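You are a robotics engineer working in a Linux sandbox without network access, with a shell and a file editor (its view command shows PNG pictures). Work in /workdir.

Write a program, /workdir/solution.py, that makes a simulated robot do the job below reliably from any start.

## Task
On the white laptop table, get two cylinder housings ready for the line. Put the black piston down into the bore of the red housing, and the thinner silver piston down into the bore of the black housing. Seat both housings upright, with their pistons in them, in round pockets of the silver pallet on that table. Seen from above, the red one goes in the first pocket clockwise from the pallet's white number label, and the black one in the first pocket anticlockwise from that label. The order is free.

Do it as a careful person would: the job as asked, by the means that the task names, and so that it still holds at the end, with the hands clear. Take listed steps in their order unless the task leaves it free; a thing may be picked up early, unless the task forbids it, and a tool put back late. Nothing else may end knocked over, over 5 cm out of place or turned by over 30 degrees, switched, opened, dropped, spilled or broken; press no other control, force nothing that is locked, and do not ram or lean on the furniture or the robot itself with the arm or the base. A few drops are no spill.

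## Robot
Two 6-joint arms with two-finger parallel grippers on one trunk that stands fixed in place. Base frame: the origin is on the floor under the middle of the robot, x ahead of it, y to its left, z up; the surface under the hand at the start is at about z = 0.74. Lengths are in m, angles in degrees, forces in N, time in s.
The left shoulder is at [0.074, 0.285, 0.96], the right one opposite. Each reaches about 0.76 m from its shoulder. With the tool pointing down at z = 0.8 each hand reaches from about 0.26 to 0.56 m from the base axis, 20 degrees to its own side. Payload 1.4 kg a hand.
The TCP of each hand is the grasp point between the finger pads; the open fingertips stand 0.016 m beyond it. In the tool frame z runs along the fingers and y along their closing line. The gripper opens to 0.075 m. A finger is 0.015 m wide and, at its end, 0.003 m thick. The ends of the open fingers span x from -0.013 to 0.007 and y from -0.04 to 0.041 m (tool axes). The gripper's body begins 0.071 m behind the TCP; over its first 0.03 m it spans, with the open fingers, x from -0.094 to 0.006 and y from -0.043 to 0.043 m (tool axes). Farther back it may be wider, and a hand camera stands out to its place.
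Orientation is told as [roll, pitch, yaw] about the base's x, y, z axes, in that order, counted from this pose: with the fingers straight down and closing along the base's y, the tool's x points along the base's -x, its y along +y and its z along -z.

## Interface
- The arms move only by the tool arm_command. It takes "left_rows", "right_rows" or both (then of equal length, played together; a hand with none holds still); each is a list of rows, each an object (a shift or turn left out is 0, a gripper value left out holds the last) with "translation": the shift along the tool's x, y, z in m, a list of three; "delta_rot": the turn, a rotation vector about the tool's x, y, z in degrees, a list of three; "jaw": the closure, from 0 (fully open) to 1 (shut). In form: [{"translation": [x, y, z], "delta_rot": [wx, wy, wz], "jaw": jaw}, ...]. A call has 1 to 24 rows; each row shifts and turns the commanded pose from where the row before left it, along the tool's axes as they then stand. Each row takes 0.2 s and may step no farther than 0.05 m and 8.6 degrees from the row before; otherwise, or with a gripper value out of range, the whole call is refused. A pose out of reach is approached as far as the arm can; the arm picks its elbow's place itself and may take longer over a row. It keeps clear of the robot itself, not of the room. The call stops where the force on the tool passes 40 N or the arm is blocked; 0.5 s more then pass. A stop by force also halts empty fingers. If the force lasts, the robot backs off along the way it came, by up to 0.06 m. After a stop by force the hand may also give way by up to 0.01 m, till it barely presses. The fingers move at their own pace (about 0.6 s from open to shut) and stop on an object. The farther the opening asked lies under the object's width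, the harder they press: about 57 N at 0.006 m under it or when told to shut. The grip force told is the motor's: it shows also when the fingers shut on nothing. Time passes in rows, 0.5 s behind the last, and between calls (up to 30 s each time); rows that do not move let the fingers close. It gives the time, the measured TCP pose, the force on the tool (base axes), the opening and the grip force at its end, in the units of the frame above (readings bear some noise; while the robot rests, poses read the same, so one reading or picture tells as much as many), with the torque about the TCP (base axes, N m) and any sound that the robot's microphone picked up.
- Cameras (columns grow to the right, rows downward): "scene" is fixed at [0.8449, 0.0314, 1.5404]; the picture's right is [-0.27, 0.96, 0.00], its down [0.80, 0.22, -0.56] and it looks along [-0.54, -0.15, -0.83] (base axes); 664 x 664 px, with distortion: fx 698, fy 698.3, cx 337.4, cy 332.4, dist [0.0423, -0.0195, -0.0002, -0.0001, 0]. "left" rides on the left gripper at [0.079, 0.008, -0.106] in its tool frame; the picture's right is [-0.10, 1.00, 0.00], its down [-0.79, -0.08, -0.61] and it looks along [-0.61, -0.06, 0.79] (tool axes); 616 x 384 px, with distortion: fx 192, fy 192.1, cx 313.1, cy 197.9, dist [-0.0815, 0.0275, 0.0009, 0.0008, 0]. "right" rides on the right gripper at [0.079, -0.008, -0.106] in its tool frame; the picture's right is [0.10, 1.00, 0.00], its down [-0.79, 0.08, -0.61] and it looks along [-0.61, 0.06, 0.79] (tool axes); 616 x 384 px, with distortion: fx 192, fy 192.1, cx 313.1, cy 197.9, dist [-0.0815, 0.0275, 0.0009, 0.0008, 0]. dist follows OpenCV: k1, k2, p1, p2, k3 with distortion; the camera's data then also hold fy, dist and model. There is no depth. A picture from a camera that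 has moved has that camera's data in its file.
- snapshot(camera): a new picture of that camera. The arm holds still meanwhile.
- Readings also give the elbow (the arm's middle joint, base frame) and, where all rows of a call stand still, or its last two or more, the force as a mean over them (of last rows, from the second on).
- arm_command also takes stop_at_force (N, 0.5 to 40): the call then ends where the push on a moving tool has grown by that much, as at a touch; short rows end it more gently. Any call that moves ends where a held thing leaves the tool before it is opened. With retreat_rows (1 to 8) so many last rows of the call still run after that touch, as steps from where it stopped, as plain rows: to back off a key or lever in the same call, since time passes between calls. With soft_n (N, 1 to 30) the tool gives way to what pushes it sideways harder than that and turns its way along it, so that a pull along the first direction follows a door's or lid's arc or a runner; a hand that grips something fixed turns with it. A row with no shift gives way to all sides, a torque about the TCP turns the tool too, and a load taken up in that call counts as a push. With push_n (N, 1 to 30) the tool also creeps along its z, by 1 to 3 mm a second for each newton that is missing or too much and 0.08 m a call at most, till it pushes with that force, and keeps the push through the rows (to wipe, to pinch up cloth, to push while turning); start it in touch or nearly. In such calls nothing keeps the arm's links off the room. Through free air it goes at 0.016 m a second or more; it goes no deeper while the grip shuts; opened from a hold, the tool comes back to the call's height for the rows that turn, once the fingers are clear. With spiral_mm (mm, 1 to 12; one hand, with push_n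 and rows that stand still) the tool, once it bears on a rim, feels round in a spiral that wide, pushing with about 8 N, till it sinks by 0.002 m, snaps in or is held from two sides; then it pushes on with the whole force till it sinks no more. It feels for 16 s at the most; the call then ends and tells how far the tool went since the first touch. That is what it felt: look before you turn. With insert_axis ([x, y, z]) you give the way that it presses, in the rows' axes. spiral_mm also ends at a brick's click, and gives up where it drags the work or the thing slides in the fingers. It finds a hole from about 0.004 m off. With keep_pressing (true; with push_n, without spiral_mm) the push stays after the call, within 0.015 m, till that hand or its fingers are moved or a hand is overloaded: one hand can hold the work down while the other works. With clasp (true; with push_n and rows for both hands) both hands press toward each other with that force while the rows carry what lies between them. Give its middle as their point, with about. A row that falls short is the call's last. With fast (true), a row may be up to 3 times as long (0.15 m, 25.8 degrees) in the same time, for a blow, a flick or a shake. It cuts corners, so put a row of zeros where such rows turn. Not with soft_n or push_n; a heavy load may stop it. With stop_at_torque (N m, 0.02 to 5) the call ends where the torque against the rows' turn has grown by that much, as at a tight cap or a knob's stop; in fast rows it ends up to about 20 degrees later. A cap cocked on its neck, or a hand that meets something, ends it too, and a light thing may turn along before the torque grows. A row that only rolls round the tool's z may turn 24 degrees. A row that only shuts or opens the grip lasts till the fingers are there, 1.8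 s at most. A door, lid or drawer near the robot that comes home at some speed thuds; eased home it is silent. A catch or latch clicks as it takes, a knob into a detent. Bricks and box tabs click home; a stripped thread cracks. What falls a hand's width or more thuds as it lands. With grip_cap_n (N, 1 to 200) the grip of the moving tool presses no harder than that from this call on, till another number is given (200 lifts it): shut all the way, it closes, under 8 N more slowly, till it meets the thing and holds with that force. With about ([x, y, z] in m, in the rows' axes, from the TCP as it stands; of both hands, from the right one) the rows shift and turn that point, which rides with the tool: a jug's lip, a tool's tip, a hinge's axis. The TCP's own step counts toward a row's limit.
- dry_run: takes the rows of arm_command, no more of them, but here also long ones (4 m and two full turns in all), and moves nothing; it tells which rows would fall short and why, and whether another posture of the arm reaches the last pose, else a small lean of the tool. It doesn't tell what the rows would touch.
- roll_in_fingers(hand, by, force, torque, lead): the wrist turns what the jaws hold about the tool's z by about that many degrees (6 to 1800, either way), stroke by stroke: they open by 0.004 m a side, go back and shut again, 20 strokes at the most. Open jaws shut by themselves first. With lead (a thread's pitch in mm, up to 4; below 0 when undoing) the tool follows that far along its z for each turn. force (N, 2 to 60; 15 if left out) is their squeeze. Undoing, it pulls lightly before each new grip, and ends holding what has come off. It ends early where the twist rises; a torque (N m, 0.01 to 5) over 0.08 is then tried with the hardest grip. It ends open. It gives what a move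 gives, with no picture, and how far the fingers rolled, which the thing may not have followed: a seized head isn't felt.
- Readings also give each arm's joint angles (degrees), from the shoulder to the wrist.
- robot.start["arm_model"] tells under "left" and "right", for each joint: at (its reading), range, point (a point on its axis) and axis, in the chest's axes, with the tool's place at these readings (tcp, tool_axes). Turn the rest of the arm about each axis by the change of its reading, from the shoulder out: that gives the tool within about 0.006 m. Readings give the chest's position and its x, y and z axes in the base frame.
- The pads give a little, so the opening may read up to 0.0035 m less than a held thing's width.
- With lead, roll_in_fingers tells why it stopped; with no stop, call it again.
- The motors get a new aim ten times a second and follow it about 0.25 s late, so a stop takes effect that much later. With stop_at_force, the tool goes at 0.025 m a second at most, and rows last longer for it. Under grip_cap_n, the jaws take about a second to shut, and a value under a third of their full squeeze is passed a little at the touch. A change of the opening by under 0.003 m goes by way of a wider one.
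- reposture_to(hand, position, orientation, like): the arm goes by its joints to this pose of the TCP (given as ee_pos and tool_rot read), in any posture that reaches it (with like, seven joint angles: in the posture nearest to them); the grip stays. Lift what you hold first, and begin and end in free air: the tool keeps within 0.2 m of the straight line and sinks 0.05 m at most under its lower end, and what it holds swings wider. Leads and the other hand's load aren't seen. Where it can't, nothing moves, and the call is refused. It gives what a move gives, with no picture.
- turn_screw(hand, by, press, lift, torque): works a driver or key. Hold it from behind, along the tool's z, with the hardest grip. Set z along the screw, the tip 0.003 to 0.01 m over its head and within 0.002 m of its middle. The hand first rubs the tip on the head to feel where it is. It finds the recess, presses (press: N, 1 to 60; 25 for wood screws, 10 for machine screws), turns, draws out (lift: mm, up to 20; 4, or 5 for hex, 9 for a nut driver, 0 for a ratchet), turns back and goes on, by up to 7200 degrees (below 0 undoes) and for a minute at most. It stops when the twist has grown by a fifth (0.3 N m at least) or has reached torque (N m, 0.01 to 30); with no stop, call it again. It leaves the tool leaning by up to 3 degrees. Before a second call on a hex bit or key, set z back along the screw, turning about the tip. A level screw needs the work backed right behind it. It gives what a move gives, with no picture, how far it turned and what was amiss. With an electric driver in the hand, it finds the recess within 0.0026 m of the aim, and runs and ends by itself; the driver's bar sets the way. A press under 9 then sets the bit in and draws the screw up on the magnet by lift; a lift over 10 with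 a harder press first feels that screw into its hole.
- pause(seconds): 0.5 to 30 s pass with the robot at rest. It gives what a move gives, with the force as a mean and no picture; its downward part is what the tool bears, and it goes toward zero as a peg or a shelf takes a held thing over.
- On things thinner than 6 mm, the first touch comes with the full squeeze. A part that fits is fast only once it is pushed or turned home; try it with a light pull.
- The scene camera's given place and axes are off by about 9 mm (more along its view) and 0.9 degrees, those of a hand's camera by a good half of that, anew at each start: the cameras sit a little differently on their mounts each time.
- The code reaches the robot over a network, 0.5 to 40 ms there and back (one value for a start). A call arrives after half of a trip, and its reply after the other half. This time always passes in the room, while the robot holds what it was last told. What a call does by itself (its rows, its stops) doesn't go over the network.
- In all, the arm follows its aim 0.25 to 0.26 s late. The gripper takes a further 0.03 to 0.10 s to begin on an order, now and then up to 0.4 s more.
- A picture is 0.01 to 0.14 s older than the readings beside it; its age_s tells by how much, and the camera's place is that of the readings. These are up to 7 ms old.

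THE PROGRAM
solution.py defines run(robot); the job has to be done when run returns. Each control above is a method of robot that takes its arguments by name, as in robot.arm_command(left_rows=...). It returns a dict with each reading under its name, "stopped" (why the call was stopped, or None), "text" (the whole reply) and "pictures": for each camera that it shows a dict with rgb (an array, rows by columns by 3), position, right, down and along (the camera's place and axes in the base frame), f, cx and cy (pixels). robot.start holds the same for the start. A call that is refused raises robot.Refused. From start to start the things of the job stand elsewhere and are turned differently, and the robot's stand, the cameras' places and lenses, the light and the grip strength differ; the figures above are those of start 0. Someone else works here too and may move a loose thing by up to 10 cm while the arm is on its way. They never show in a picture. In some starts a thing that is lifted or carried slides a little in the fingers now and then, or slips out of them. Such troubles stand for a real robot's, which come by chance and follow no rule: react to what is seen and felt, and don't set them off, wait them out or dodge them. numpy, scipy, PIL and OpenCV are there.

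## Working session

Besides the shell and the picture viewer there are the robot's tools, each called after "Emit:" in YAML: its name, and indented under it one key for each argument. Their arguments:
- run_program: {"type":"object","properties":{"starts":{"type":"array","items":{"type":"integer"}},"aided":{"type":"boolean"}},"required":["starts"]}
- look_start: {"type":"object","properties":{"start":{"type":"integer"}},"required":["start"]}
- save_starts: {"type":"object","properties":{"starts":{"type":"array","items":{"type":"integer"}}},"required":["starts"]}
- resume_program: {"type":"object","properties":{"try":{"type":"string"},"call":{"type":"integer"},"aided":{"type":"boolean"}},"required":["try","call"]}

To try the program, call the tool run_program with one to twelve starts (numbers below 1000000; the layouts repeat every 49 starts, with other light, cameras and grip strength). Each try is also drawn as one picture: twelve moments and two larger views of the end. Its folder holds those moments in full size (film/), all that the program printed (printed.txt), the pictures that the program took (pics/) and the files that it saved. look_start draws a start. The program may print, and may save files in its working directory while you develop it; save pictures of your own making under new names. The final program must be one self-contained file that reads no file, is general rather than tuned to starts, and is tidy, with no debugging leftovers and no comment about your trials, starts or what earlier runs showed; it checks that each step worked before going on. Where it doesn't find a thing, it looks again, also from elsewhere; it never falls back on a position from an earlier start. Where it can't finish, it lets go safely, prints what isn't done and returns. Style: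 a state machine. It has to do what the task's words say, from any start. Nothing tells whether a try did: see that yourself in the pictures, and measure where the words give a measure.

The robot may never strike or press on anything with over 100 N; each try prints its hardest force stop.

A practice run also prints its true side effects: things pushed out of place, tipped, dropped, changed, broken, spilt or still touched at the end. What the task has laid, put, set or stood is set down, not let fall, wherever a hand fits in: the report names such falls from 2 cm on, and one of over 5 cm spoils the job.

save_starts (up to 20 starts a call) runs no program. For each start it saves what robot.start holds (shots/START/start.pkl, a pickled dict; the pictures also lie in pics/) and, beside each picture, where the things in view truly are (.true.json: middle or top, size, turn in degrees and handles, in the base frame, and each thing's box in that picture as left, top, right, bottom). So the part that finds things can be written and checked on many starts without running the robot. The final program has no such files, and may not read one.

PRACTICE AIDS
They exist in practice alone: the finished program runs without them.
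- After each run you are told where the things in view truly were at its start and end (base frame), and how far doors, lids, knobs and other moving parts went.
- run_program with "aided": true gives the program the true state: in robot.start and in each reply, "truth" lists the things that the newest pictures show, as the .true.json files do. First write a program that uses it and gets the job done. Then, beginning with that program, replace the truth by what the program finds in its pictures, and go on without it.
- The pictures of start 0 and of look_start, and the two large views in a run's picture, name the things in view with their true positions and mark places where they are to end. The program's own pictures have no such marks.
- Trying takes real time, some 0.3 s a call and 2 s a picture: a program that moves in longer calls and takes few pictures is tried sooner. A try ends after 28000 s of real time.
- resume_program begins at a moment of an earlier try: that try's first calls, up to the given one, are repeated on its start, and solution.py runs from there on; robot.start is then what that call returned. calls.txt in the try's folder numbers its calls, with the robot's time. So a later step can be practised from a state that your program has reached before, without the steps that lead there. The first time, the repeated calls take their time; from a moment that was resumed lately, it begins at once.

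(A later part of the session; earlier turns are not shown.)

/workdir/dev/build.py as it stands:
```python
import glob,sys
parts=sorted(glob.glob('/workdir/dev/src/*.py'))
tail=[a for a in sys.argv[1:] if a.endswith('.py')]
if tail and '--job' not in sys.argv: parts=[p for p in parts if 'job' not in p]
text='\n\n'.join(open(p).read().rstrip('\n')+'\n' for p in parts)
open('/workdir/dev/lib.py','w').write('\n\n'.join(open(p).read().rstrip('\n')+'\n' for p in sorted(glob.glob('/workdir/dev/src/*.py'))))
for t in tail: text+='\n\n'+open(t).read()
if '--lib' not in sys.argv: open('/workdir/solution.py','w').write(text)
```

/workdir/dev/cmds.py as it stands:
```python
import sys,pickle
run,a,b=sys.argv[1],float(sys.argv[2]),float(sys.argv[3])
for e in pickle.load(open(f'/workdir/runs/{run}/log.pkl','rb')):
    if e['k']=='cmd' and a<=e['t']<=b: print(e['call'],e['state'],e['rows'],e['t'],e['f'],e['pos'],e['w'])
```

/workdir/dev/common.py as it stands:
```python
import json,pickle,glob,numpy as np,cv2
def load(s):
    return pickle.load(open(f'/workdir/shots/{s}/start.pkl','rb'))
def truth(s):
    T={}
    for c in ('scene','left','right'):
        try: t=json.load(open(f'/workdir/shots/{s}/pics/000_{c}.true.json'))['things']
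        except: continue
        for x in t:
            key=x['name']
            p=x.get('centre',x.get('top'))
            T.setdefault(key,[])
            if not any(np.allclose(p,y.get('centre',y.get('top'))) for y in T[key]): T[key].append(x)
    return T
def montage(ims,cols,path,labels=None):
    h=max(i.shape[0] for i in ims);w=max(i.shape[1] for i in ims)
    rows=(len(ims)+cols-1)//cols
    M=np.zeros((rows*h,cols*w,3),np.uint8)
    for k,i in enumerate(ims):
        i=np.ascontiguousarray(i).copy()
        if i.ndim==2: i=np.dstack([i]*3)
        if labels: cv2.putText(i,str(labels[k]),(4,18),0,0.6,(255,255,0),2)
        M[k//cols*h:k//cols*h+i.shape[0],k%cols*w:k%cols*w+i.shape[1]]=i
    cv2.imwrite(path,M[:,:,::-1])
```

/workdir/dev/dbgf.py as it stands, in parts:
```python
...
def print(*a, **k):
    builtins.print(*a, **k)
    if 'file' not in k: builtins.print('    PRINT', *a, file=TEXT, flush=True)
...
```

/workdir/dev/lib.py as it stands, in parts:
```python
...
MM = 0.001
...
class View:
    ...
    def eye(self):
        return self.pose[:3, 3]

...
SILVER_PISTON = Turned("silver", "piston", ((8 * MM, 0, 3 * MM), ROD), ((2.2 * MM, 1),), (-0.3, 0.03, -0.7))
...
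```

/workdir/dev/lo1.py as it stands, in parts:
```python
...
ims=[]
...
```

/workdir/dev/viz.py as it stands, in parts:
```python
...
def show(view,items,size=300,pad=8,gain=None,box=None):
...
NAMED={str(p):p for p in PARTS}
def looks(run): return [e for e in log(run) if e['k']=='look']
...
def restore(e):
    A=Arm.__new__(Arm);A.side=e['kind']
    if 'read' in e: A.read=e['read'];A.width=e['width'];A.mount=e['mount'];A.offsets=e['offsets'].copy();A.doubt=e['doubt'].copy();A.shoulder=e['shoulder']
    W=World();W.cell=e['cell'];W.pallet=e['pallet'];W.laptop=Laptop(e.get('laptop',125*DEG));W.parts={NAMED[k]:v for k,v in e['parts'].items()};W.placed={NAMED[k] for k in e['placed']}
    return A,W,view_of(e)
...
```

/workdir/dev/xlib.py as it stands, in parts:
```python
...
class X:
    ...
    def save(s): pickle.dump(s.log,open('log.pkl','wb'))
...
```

```bash
cd /workdir/dev && python build.py --lib && cat > l47.py <<'E'
from viz import *
from PIL import Image
L=looks('057_start332');ims=[];S=NAMED['silver housing']
for n in range(44,56): print(n,L[n]['state'],[t['centre'] for t in L[n]['truth'] if t['name'] in('large-bore housing','small piston') and t['centre'][0]>.6],(L[n]['parts']['silver piston'][:2,3]/MM).round(),(L[n]['parts'].get('silver housing',np.eye(4))[:2,3]/MM).round())
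for n in (45,46,47,49,50,51):
    A,W,v=restore(L[n])
    ims.append(show(v,[(SILVER_PISTON,W.parts[SILVER_PISTON]),(S,W.parts[S])],size=520,box=(320,130,110)))
Image.fromarray(np.vstack([np.hstack(ims[:3]),np.hstack(ims[3:])])).save('/tmp/a.png')
E
python l47.py; python cmds.py 057_start332 468 484
```

```text
44 examine [[0.79, 0.244, 0.752], [0.728, 0.304, 0.752]] [793. 246.] [733. 306.]
45 approach [[0.79, 0.244, 0.752], [0.728, 0.304, 0.752]] [797. 248.] [734. 309.]
46 approach [[0.79, 0.244, 0.752], [0.728, 0.304, 0.752]] [797. 248.] [733. 310.]
47 approach [[0.79, 0.244, 0.752], [0.728, 0.304, 0.752]] [797. 248.] [733. 310.]
48 examine [[0.801, 0.228, 0.752], [0.728, 0.304, 0.752]] [797. 248.] [733. 310.]
49 approach [[0.801, 0.228, 0.752], [0.728, 0.304, 0.752]] [806. 232.] [733. 308.]
50 approach [[0.801, 0.228, 0.752], [0.728, 0.304, 0.752]] [805. 232.] [734. 307.]
51 approach [[0.801, 0.228, 0.752], [0.728, 0.304, 0.752]] [805. 232.] [734. 307.]
52 examine [[0.804, 0.234, 0.752], [0.728, 0.304, 0.752]] [805. 232.] [734. 307.]
53 approach [[0.804, 0.234, 0.752], [0.728, 0.304, 0.752]] [811. 235.] [736. 305.]
54 approach [[0.804, 0.234, 0.752], [0.728, 0.304, 0.752]] [811. 235.] [733. 305.]
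55 approach [[0.804, 0.234, 0.752], [0.728, 0.304, 0.752]] [811. 235.] [733. 305.]
178 approach 23 470.6 [-10.5, 0.8, 1.8] [0.7683, 0.2411, 0.8131] 0.0248
180 approach 12 474.7 [-12.9, 1.0, 1.8] [0.7832, 0.2376, 0.7896] 0.0248
182 approach 3 476.9 [-14.4, 0.7, 3.4] [0.7836, 0.2373, 0.7877] 0.0248
183 approach 1 477.7 [-10.8, -0.2, 4.5] [0.7844, 0.2374, 0.7869] 0.0246
184 grip 1 478.4 [4.1, -0.5, 0.7] [0.7845, 0.2381, 0.7869] 0.0247
185 grip 1 479.7 [-4.0, 0.5, 0.2] [0.7812, 0.2385, 0.7787] 0.0069
186 grip 1 480.5 [-3.8, 0.8, 1.3] [0.7813, 0.2385, 0.7788] 0.0069
187 grip 1 481.4 [12.5, -0.2, -1.8] [0.7783, 0.2394, 0.7721] 0.0069
188 grip 1 482.3 [6.5, -1.2, -1.2] [0.7778, 0.2393, 0.771] 0.0001
189 grip 1 483.1 [10.4, -0.6, -2.1] [0.7758, 0.2408, 0.7689] 0.0001
190 grip 1 484.0 [-9.7, 1.3, 2.5] [0.779, 0.2459, 0.7739] 0.0241
```

View /tmp/a.png

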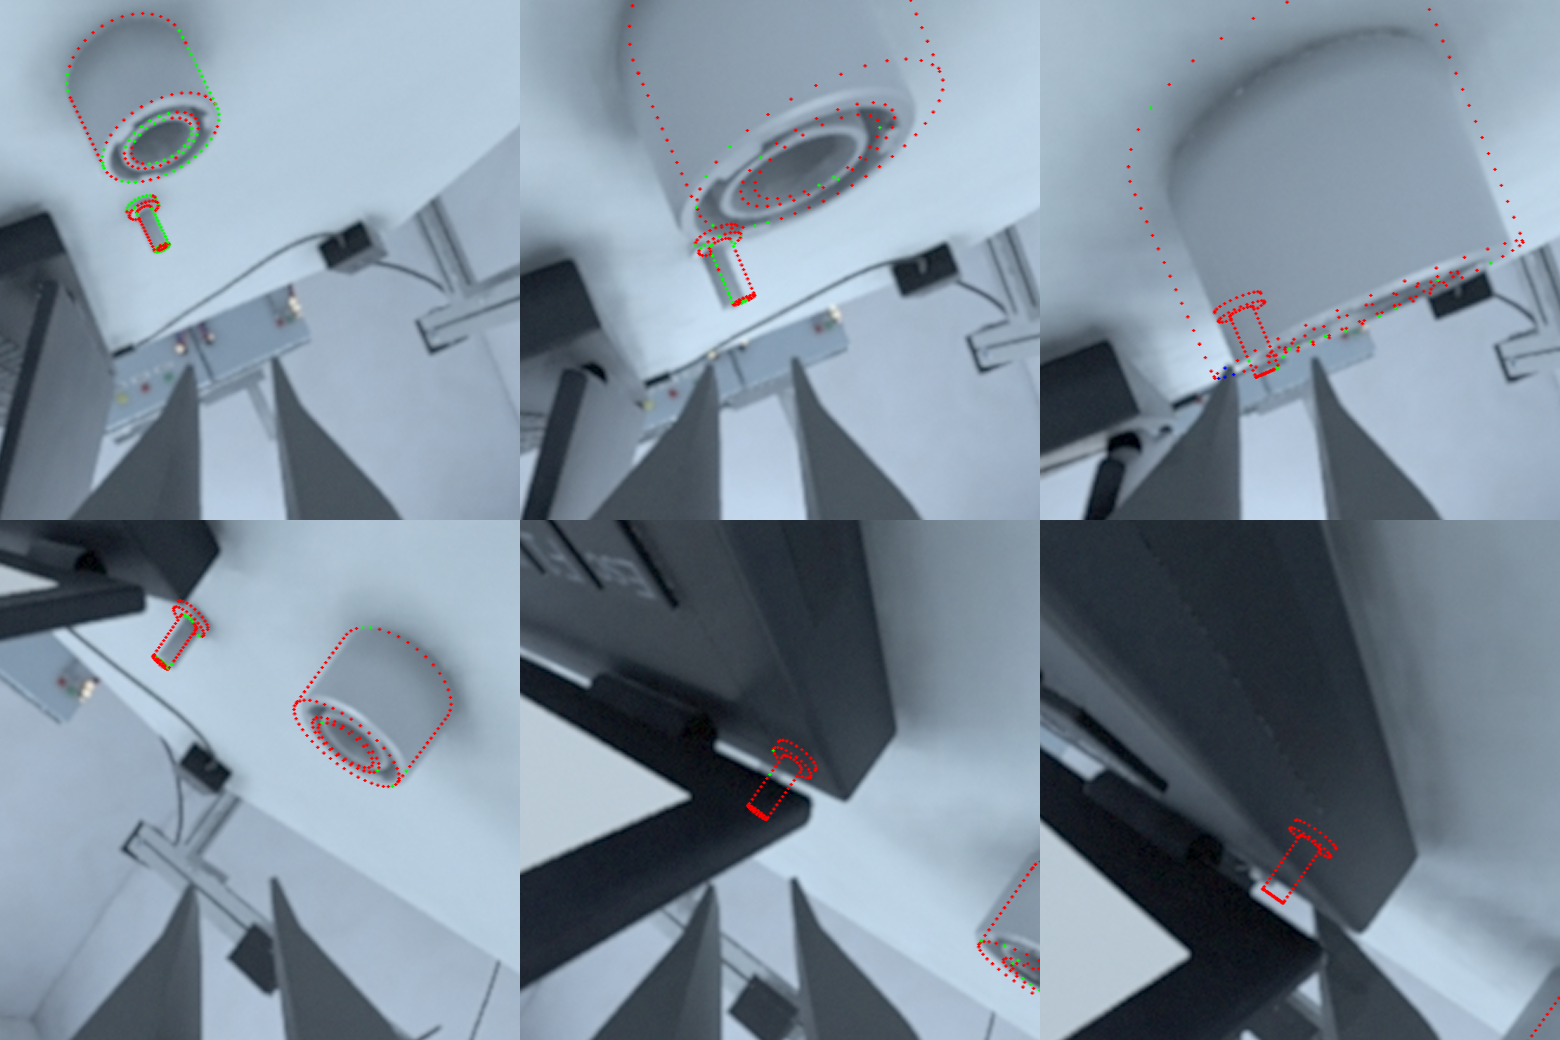

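```bash
cd /workdir; cmp solution.py dev/bak/solution_clean_054.py && echo same; cd dev; diff -r src bak/src_054; wc -l src/*.py
```

```text
same
diff -r src/40_arm.py bak/src_054/40_arm.py
5,6c5
< ROW_SHIFT, ROW_TURN, ROW_BEND, ROWS_A_CALL = 0.04, 8 * DEG, 5 * DEG, 24
< CALM_PACE, ROWS_TO_REST = 0.3, 3                                # a brisker move leaves the soft arm quivering
---
> ROW_SHIFT, ROW_TURN, ROWS_A_CALL = 0.04, 8 * DEG, 24
95c94
<         for count in itertools.count(1 + int(abs(end - start)[ELBOW] / (max(pace, CALM_PACE) * ROW_BEND))):
---
>         for count in itertools.count(1):
112c111
<         self.command(aims[1:] + aims[-1:] * ROWS_TO_REST * (pace > CALM_PACE))
---
>         self.command(aims[1:])
   113 src/00_head.py
    81 src/10_kinematics.py
   193 src/20_edges.py
   293 src/30_shapes.py
   209 src/40_arm.py
   173 src/50_find.py
   130 src/55_world.py
   420 src/60_plan.py
   219 src/65_watch.py
   636 src/70_job.py
  2467 total
```

```bash
cd /workdir/dev; cat src/40_arm.py
```

```text
# ---------------------------------------------------------------- one arm

FULL_OPEN = 0.075
GRIP_FORCE = 30
ROW_SHIFT, ROW_TURN, ROW_BEND, ROWS_A_CALL = 0.04, 8 * DEG, 5 * DEG, 24
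CALM_PACE, ROWS_TO_REST = 0.3, 3                                # a brisker move leaves the soft arm quivering
STICTION = np.array([0.22, 0.7, 0.6, 0.4, 0.3, 0.25]) * DEG     # how far a joint trails its aim
OFFSET_DRIFT, DRIFT_SPAN = 1 * DEG, 50 * DEG                    # how much the offsets change, over how far a move
MOST_DROOP, MOST_SHORTFALL = 1.5 * DEG, 25 * MM                 # of a joint and of the tool, with nothing in the way
SWING, SHOULDER, ELBOW, WRIST_YAW, ROLL = 0, 1, 2, 4, 5


class Interrupted(Exception):
    """A move ended early: the arm met something, fell short or lost what it held."""


class Arm:
    """Moves one arm and keeps an estimate of how its true pose differs from the readings.

    `offsets` holds what is to be added to the six joint readings and to the x and y of the shoulder, `doubt` their
    covariance. They change with the posture, so away from the last picture they fall back to their usual values.
    """

    def __init__(self, robot, side):
        self.robot, self.side = robot, side
        self.shoulder = np.array([*robot.start["arm_model"][side]["point"][0][:2], SHOULDER_Z])
        self.take(robot.start)
        self.aim, self.droop = self.read.copy(), np.zeros(6)
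        self.mount = inverse(tool_pose(self.shoulder, self.read)) @ camera_pose(robot.start["pictures"][side])
        self.offsets = np.zeros(8)
        self.doubt = np.diag([3 * DEG] * 6 + [0.015] * 2) ** 2
        self.usual_offsets, self.usual_doubt = self.offsets, self.doubt
        self.calibrated = False
        self.last_seen_at = self.read
        self.stopped_at = []

    def take(self, reply):
        roll, pitch, yaw = np.radians(reply[self.side + "_tool_rot"])
        rotation = turn(yaw * Z) @ turn(pitch * Y) @ turn(roll * X) @ TOOL_DOWN
        self.read = solve_joints(self.shoulder, frame(reply[self.side + "_ee_pos"], rotation), straightest=0)
        self.width, self.told_joints = reply[self.side + "_width"], list(reply[self.side + "_joint angles"])

    @property
    def base(self):
        return self.shoulder + [*self.offsets[6:], 0]

    @property
    def joints(self):
        return self.read + self.offsets[:6]

    @property
    def tool(self):
        return tool_pose(self.base, self.joints)

    def posture(self, tool):
        """Joint angles for a pose of the tool, or for the nearest that the stretched arm reaches."""
        joints = solve_joints(self.base, tool, JOINT_LOW[ELBOW] + self.offsets[ELBOW])
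        return np.clip(joints - self.offsets[:6], JOINT_LOW, JOINT_HIGH) + self.offsets[:6]

    def call(self, control, **arguments):
        try:
            reply = control(**arguments)
        except self.robot.Refused as refusal:
            raise Interrupted(str(refusal)) from refusal
        self.take(reply)
        if reply["stopped"] or "out of reach" in reply["text"]:
            self.aim = self.read
            self.stopped_at.append(self.joints)
            raise Interrupted(reply["stopped"] or "out of reach")

    def play(self, rows, **options):
        self.call(self.robot.arm_command, **{self.side + "_rows": rows}, **options)

    def anchor(self):
        """Command the tool's present pose outright. Rows count from the commanded pose, which a stop leaves unknown."""
        aim = np.clip(self.read + self.droop, JOINT_LOW, JOINT_HIGH)
        pose = tool_pose(self.shoulder, aim)
        angles = Rotation.from_matrix(pose[:3, :3] @ TOOL_DOWN.T).as_euler("xyz", degrees=True)
        self.call(self.robot.reposture_to, hand=self.side, position=pose[:3, 3].tolist(), orientation=angles.tolist(),
                  like=self.told_joints)
        self.aim = aim

    def command(self, aims):
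        """Play joint aims, one a row."""
        for first in range(0, len(aims), ROWS_A_CALL):
            batch = aims[first:first + ROWS_A_CALL]
            poses = [tool_pose(self.shoulder, aim) for aim in [self.aim, *batch]]
            steps = [inverse(before) @ after for before, after in zip(poses, poses[1:])]
            self.play([{"translation": step[:3, 3].tolist(), "delta_rot": (turn_of(step[:3, :3]) / DEG).tolist()}
                       for step in steps])
            self.aim = batch[-1]

    def rows_to(self, start, end, pace):
        """Joint aims on the straight line between two postures, in steps that a row may take."""
        for count in itertools.count(1 + int(abs(end - start)[ELBOW] / (max(pace, CALM_PACE) * ROW_BEND))):
            aims = np.linspace(start, end, count + 1)
            origins, axes = link_frames(self.shoulder, aims)[-1]
            cosines = (np.sum(axes[1:] * axes[:-1], (1, 2)) - 1) / 2
            if length(np.diff(origins, axis=0)).max() <= pace * ROW_SHIFT and cosines.min() >= np.cos(pace * ROW_TURN):
                return list(aims[1:])

    def travel(self, postures, pace, frozen=(), in_air=True):
        """Go through true postures, aiming past each by what the joints' friction holds back.

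        In free air, what is missing at the end tells how far the joints droop there.
        """
        aims, start = [self.aim], self.joints
        for before, posture in zip([start, *postures], postures):
            aim = posture - self.offsets[:6] + self.droop + STICTION * np.tanh((posture - before) / (0.15 * DEG))
            aim[list(frozen)] = (self.read + self.droop)[list(frozen)]
            aims += self.rows_to(aims[-1], aim, pace)
        self.command(aims[1:] + aims[-1:] * ROWS_TO_REST * (pace > CALM_PACE))
        if in_air:
            if length((tool_pose(self.base, postures[-1]) - self.tool)[:3, 3]) > MOST_SHORTFALL:
                self.stopped_at.append(self.joints)
                raise Interrupted("something holds the arm back")
            moved = np.abs(postures[-1] - start) > 0.5 * DEG
            self.droop = (self.droop + 0.6 * moved * (postures[-1] - self.joints)).clip(-MOST_DROOP, MOST_DROOP)

    def move(self, tool, pace=0.3, in_air=True):
        """Take the tool to a pose nearby on a straight line."""
        start = self.tool
        shares = np.linspace(0, 1, int(length((tool - start)[:3, 3]) / 0.015) + 2)[1:]
        self.travel([self.posture(between(start, tool, share)) for share in shares], pace, in_air=in_air)

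    def home_in(self, tool, tolerance):
        """Move to a pose nearby, and once or twice again if the tool comes to rest off it."""
        for _ in range(3):
            if length(tool[:3, 3] - self.tool[:3, 3]) > tolerance:
                self.move(tool, 0.25)

    def rise(self, height):
        self.move(shifted(self.tool, height * Z), in_air=False)

    def nudge(self, point, goal, direction):
        """Bring a point of the tool frame level with a goal along one direction, by shaking a single joint."""
        at_rest = self.read + self.droop
        for _ in range(4):
            place = carry(self.tool, point)
            error = (goal - place) @ direction
            if abs(error) < 0.4 * MM:
                break
            joint = WRIST_YAW if abs(error) < 4 * MM else SWING
            step = error / (jacobian(self.base, self.joints, place)[:3, joint] @ direction)
            at_rest[joint] = self.read[joint] + self.droop[joint] + step
            swings = np.sign(step) * STICTION[joint] * np.array([3, -2.6, 2.3, -1.9, 1.6, -1.2, 0])
            self.command(list(at_rest + np.outer(swings, np.eye(6)[joint])))

    def set_opening(self, opening):
        """Ease the joints' strain, so that nothing jerks, then move the fingers and wait for them."""
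        self.command(self.rows_to(self.aim, self.read + self.droop, 0.5))
        row = {"jaw": float(np.clip(1 - opening / FULL_OPEN, 0, 1))}
        for _ in range(5):
            before = self.width
            self.play([row], grip_cap_n=GRIP_FORCE)
            if abs(self.width - opening) < 0.8 * MM or abs(self.width - before) < 0.4 * MM:
                break

    def keep_calibration(self):
        self.usual_offsets, self.usual_doubt = self.offsets, self.doubt + np.diag([OFFSET_DRIFT] * 6 + [0, 0]) ** 2
        self.calibrated = True

    def look(self):
        picture = self.robot.snapshot(camera=self.side)["pictures"][self.side]
        moved = length((self.read - self.last_seen_at) * [1, 1, 1, 1, 1, 0.5]) + 2 * DEG
        if self.calibrated:
            kept = np.exp(-0.5 * (moved / DRIFT_SPAN) ** 2)
            self.offsets = kept * self.offsets + (1 - kept) * self.usual_offsets
            self.doubt = kept ** 2 * self.doubt + (1 - kept ** 2) * self.usual_doubt
        else:
            self.doubt = self.doubt + np.diag([OFFSET_DRIFT * moved / DRIFT_SPAN] * 6 + [0, 0]) ** 2
        self.last_seen_at = self.read
        view = View(picture, self.tool @ self.mount)
        Fingers(self.width).hide(view, self.tool)
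        return view

    def would_show(self, points, opening):
        """Whether points of the tool frame would be in the hand's picture, with the fingers at this opening."""
        view = View(self.robot.start["pictures"][self.side], self.mount)
        Fingers(opening).hide(view, frame())
        return view.shows(view.project(points), 12)

    def correct(self, view, fit, truth, known, noise):
        """Improve the offsets by a fit whose true pose is known in some components of its twist.

        The view is moved with the arm, and the fit's pose is returned as it then stands.
        """
        seen = inverse(view.pose) @ fit.pose
        slopes = np.c_[jacobian(self.base, self.joints, fit.pose[:3, 3]), np.eye(6, 2)][known]
        spread = slopes @ self.doubt @ slopes.T + (fit.covariance + np.diag(noise) ** 2)[np.ix_(known, known)]
        gain = self.doubt @ slopes.T @ np.linalg.inv(spread)
        self.offsets = self.offsets + gain @ twist_between(fit.pose, truth)[known]
        self.doubt = self.doubt - gain @ slopes @ self.doubt
        view.pose = self.tool @ self.mount
        return view.pose @ seen

    def find_mount(self, view):
        """Place the camera on the hand from where it sees the open fingers; whether they were clear."""
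        fingers, bare = Fingers(self.width), copy.copy(view)
        bare.pose, bare.hidden = self.mount, 0 * view.hidden
        shifts = grid(span(0.016, MM), span(0.016, MM), span(0.012, 3 * MM)) @ self.mount[:3, :3].T
        guess, _ = best_shift(bare, fingers, frame(), shifts)
        fit = fit_outline(bare, fingers, guess, [0.01] * 3 + [0.3 * DEG] * 3, reach=3)
        if fit.support < 0.55:
            return False
        self.mount = inverse(fit.pose) @ self.mount
        view.pose, view.hidden = self.tool @ self.mount, bare.hidden
        fingers.hide(view, self.tool)
        return True
```

```bash
cd /workdir/dev; sed -n 1,330p src/70_job.py
```

```text
# ---------------------------------------------------------------- the job

JOB = (RED_HOUSING, BLACK_HOUSING, BLACK_PISTON, SILVER_PISTON)
PARKED = np.array([30, -25, 95, 70, 0, 0]) * DEG
# The distance, lean and roll of each look at the pallet.
CALIBRATION_LOOKS = ((0.27, 0, 0), (0.21, 25, 30), (0.17, 5, -20), (0.24, 35, -30), (0.2, -10, 40), (0.3, 15, 0))
# Places in the cell's frame; the views of them together cover the table.
LOOKOUTS = np.array([(110, 80), (-20, -70), (-130, -90), (300, 40), (120, 300), (310, 260), (260, -200),
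                     (-120, 330)]) * MM
SEEK = {FAR: 25 * MM, NEAR: 8 * MM, AT_PART: 4 * MM}                 # how far around a part is sought from each stop
HOVER = np.array([0, 20 * MM, 0])
# Where a part's foot is when it has landed well: least and most ahead, most above.
LANDED = {"housing": (-16 * MM, 0, 6.5 * MM), "piston": (-11 * MM, -1 * MM, 2.5 * MM)}
IN_BORE = -4 * MM                                                    # how far a piston's foot must sink from there
AT_FAR_WALL = {1: 2 * MM, -1: -1.5 * MM}                             # how far ahead it then reads, going out or in
INSPECTIONS = ((20, 0), (40, 0), (20, 45), (20, -45))                # lean, and bearing aside
IN_PLANE = (SWING, WRIST_YAW, ROLL)                                  # the joints that rest during a slide
# Tipped to the first angle, the laptop's lid overhangs no part; at the second, the arm can pass over it.
LID_TIPS, LID_TOLERANCE = np.radians([78, 50]), 4 * DEG
VISITS_A_PART = {"choose": 24, "search": 36, "examine": 10, "grip": 8, "recover": 8, None: 16}
MOST_STATES = 600
TROUBLES = (Interrupted, ValueError, cv2.error)                      # a move cut short, or a fit that breaks down


class Job:
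    """The state machine: each state is a method that returns the next state, or None at the end."""

    def __init__(self, robot):
        self.robot, self.world = robot, World()
        self.arms = [Arm(robot, side) for side in ("right", "left")]
        self.scene_pose = None
        self.part = self.grasp = self.hold = self.step = None
        self.visits, self.outlooks = Counter(), Counter()
        self.examined, self.confirmed, self.given_up = {}, set(), set()
        self.way_out = []
        self.margin = 20 * MM
        self.tried_at = None                        # where the pallet stood when the held part failed to go in
        self.lodged = None                          # how far off its place the end of a stuck piston is
        self.lid_home = self.lid_goal = None        # the angles at which the laptop's lid was found and is wished
        self.lid_swung = False                      # since it was last looked at
        self.tipped_for = set()                     # parts for whose grasp the lid's angle has been chosen

    def run(self):
        state = self.survey
        for _ in range(MOST_STATES):
            name = state.__name__
            self.visits[name, self.part] += 1
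            if self.visits[name, self.part] > VISITS_A_PART.get(name, VISITS_A_PART[None]):
                state = self.give_up
            try:
                state = state()
            except TROUBLES as reason:
                print(f"{name}: {reason}")
                state = self.recover
            if state is None:
                break
        self.finish()

    # ------------------------------------------------------------ means that the states share

    @property
    def planner(self):
        return Planner(self.arm, self.world)

    @property
    def observer(self):
        return Observer(self.arm, self.world)

    @property
    def load(self):
        return np.zeros((0, 4)) if self.hold is None else load_spheres(self.part, self.hold)

    @property
    def held(self):
        return [] if self.hold is None else [(self.part, self.arm.tool @ self.hold)]

    @property
    def detour(self):
        """What it costs to set the part down for a new grip; more with each time."""
        return DETOUR_COST * (1 + self.visits["put_aside", self.part])

    @property
    def progress(self):
        """How far ahead of and above its hole the held part's foot is."""
        return self.step.progress((self.arm.tool @ self.hold)[:3, 3], self.planner.entry(self.part))

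    def has_part(self):
        return -4.5 * MM < self.arm.width - self.part.grip_width < 3 * MM

    @property
    def well_known(self):
        """Whether this arm has examined the part where it now stands."""
        return self.examined.get(self.part) is self.arm

    @property
    def lid_to_swing(self):
        """Whether the laptop's lid is not as it is wished, and there are tries left."""
        amiss = self.lid_goal is not None and abs(self.world.laptop.angle - self.lid_goal) > LID_TOLERANCE
        return amiss and self.visits["sight_lid", self.part] < 6

    def go(self, goal):
        """Travel to a posture round all that is in the way; if the arm is stopped, the way out leads a little back."""
        arm = self.arm
        postures = self.planner.way(goal, self.margin if arm.calibrated else 45 * MM, self.load)
        if postures is None:
            arm.stopped_at.append(goal)
            raise Interrupted("no clear way")
        try:
            arm.travel(postures, 0.6)
        except Interrupted:
            reached = length(postures - arm.joints).argmin()
            self.way_out = [tool_pose(arm.base, posture) for posture in postures[:reached][::-1][:2]]
            raise

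    def go_to_see(self, place, distance, lean, roll=0.0, side=0.0):
        """Take the hand's camera to where it sees a place; whether there is such a posture."""
        margin = self.margin if self.arm.calibrated else 45 * MM
        posture = self.planner.viewpoint(place, distance, lean, roll, side, margin, self.load)
        if posture is not None:
            self.go(posture)
        return posture is not None

    def withdraw(self):
        """Take the hand back out the way it came in."""
        while self.way_out:
            self.arm.move(self.way_out.pop(0), 0.4)

    def back_off(self):
        """Withdraw the hand, and move it a little up, or up and in toward the shoulder, if it is more at ease there."""
        arm = self.arm
        self.withdraw()
        inward, up = np.array([(0, 0), (0, 20), (12, 20), (25, 20), (25, 0)]).T * MM
        tools = shifted(arm.tool, np.outer(up, Z) - np.outer(inward, heading(arm.joints[SWING])))
        costs = self.planner.strain(solve_joints(arm.base, tools), arm.width, (self.margin,) * 2, load=self.load)
        arm.move(tools[np.argmin(costs + 40 * inward)], in_air=False)
        arm.anchor()

    def park(self):
        self.go(parked(self.arm) + self.arm.offsets[:6])

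    def change_to(self, arm):
        if arm is not self.arm:
            self.park()
            self.arm = arm

    def change_to_nearer(self, place):
        usable = [arm for arm in self.arms if arm is self.arm or (arm.calibrated and self.hold is None)]
        self.change_to(min(usable, key=lambda arm: length(place - arm.base) + 0.1 * (arm is not self.arm)))

    def scene_view(self):
        picture = self.robot.snapshot(camera="scene")["pictures"]["scene"]
        return View(picture, camera_pose(picture) if self.scene_pose is None else self.scene_pose)

    def next_outlook(self, thing, place):
        """One more view in which to seek a thing, each time from somewhere else.

        With it come the middle and half the size of the square to search, and the least merit of a find.
        """
        rounds, number = divmod(self.outlooks[thing], 3 + len(LOOKOUTS))
        self.outlooks[thing] += 1
        if number == 2 or (number < 2 and place is None):
            self.park()
            return self.scene_view(), carry(self.world.cell, Cell.work_middle), 0.45, POSSIBLE
        if number > 2:
            place = carry(self.world.cell, [*LOOKOUTS[number - 3], 0.01])
        if number > 0:
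            self.change_to_nearer(place)
            self.go_to_see(place, 0.22, (10 + 15 * rounds) * DEG)
        return self.arm.look().without(self.held), place, 0.14, LIKELY if rounds else SURE

    def slide_tool(self, step):
        """The tool's pose for a step of the slide, but not so deep that the fingertips enter the hole."""
        ahead, up, share = step
        deepest = max(finger_height(self.hold) - 2 * MM, 7.5 * MM)
        return self.step.tool(self.hold, self.planner.entry(self.part), (ahead, max(up, -deepest), share))

    def press(self, steps, pace):
        """Play steps of the slide; the progress that it has then made."""
        self.arm.travel([self.arm.posture(self.slide_tool(step)) for step in steps], pace, IN_PLANE, in_air=False)
        return self.progress

    def leave(self, state):
        """Lift the held part well clear of its hole before going on to a state."""
        self.arm.rise(max(30 * MM - self.progress[1], 5 * MM))
        return state

    def note_loose(self, pose):
        """Note that the part has left the hand, and where it is."""
        self.world.parts[self.part], self.hold = pose, None
        self.confirmed.clear()

    def note_placed(self):
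        """Note that the part should now be in its place, which is still to be seen."""
        self.note_loose(self.world.seat(self.part))
        self.world.placed.add(self.part)

    # ------------------------------------------------------------ the states

    def survey(self):
        """Draw both arms back, then find the furniture, the pallet and the parts in the scene camera's picture."""
        for arm in self.arms:
            arm.travel([parked(arm)], 0.8, in_air=False)
            arm.anchor()
        view = self.scene_view()
        fit = search_cell(view)
        if fit.support < 0.28:
            return self.survey
        middle = fit.pose @ frame(Cell.work_middle)
        self.world.cell = levelled(middle, TABLE_Z) @ frame(-Cell.work_middle)
        self.scene_pose = view.pose = levelled(middle, TABLE_Z) @ inverse(middle) @ view.pose
        centre = carry(self.world.cell, Cell.work_middle)
        fit = search_pallet(view, centre, 0.4)
        if fit.support > PALLET_SUPPORT:
            self.world.move_pallet(fit.pose)
        for least, part in itertools.product((SURE, POSSIBLE), PARTS):
            if part not in self.world.parts:
                discover(view, self.world, part, centre, 0.4, least)
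        return self.choose

    def choose(self):
        """Take up the next part that can be taken: housings first, found before unfound, the farther pocket first."""
        world = self.world
        if world.pallet is None:
            return self.find_pallet
        waiting = [part for part in JOB if part not in world.placed | self.given_up
                   and (part.kind == "housing" or world.housing_for[part] in world.placed)]
        waiting.sort(key=lambda part: (part.kind, part not in world.parts,
                                       -length(world.seat(part)[:2, 3] - self.arm.base[:2])))
        unchecked = [part for part in JOB[::-1] if part in world.placed - self.confirmed - self.given_up
                     and world.housing_for.get(part, part) in world.placed]
        if not waiting and not unchecked:
            self.part, self.lid_goal = None, self.lid_home
        if self.lid_swung or self.lid_to_swing:
            return self.sight_lid
        if not waiting:
            self.part = unchecked[0] if unchecked else None
            return self.inspect if unchecked else None
        for part in waiting:
            self.part = part
            state = self.plan_grasp() if part in world.parts else self.search
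            if state:
                break
        return (state or self.search) if self.arm.calibrated else self.calibrate

    def plan_grasp(self):
        """Plan the grasp, with the other arm if that does much better; the state that follows, if there is one."""
        world, part = self.world, self.part
        other, = (arm for arm in self.arms if arm is not self.arm)
        by_lid = part not in self.tipped_for and world.lid_zone(Laptop()).distance(world.parts[part][:3, 3]) < 40 * MM
        bent_too = self.well_known and not by_lid
        self.grasp = self.planner.grasp(part, self.detour, bent_too)
        if self.grasp.cost > 4:
            grasp = Planner(other, world).grasp(part, self.detour, bent_too and self.grasp.cost == np.inf)
            if grasp.cost + 2 < self.grasp.cost:
                self.change_to(other)
                self.grasp = grasp
        lying = part.kind == "housing" and abs(world.parts[part][2, 2]) < 0.7
        end_in_doubt = lying and part not in world.ends_told and self.visits["examine", part] < 4
        if end_in_doubt or (self.grasp.cost > HARD_GRASP and not self.well_known):
            return self.examine
        if by_lid and (self.grasp.cost > RISKY_GRASP or len(world.failed_grips[part]) > 1):
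            return self.tip_lid
        return self.approach if np.isfinite(self.grasp.cost) else None

    def calibrate(self):
        """Learn how the camera sits on the hand from the fingers, and the joints' offsets from views of the pallet."""
        arm, pallet, mounted, looks = self.arm, self.world.pallet, False, 0
        arm.set_opening(FULL_OPEN)
        for distance, lean, roll in CALIBRATION_LOOKS:
            if not self.go_to_see(pallet[:3, 3], distance, lean * DEG, roll * DEG):
                continue
            view = arm.look()
            mounted = mounted or arm.find_mount(view)
            fit = search_pallet(view.without(self.world.on_pallet().items()), pallet[:3, 3], 0.06)
            if mounted and fit.support > PALLET_SUPPORT:
                arm.correct(view, fit, pallet, WHOLE_POSE, PALLET_NOISE)
                looks += 1
            if looks == 3:
                arm.keep_calibration()
                self.world.trunk = frame(arm.base - arm.shoulder)
                return self.choose
        self.outlooks[Pallet] = 2
        return self.find_pallet

    def find_pallet(self):
        """Look once more for the pallet, which is not where it was thought to be."""
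        pallet = self.world.pallet
        self.outlooks[Pallet] = max(self.outlooks[Pallet], 1)
        view, centre, half, _ = self.next_outlook(Pallet, None if pallet is None else pallet[:3, 3])
        fit = search_pallet(view, centre, half)
        if fit.support < PALLET_SUPPORT:
            return self.find_pallet
        self.world.move_pallet(fit.pose)
        self.outlooks[Pallet] = 0
        if self.hold is None:
            return self.choose
        return self.carry if self.visits["find_pallet", self.part] % 3 else self.put_aside

    def search(self):
        """Look once more for a part that is not where it was thought to be."""
        self.examined.pop(self.part, None)
        if self.outlooks[self.part] == 3 + len(LOOKOUTS):
            if self.lid_goal is None and self.arm.calibrated:
                return self.tip_lid
            self.world.false_finds[self.part].clear()
        pose = self.world.parts.get(self.part)
        view, centre, half, least = self.next_outlook(self.part, None if pose is None else self.part.middle(pose))
        return self.choose if discover(view, self.world, self.part, centre, half, least) else self.search

    def missed(self):
        """Note that the part is not where it was thought to be, and draw back to search for it."""
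        self.world.false_finds[self.part].append(self.part.middle(self.world.parts[self.part]))
        self.withdraw()
        return self.search

    def failed(self):
        """Note that the grasp has failed and draw back to examine the part; if it keeps failing, to search anew."""
        failures = self.world.failed_grips[self.part]
        failures.append(self.grasp.axes)
        self.withdraw()
        return self.examine if len(failures) % 4 else self.missed()

    def examine(self):
        """Look at a part that is hard to take, and at what stands round it; at a lying one, along its axis."""
        part, pose = self.part, self.world.parts[self.part]
        middle, lying = part.middle(pose), abs(pose[2, 2]) < 0.7
        along = (bearing(pose[:3, 2]) - bearing(middle - self.arm.base) + 90 * DEG) % np.pi - 90 * DEG
        lean = min(28 + 7 * self.visits["examine", part], 50) if lying else 10
        self.go_to_see(middle, 0.18, lean * DEG, side=lying * along)
```

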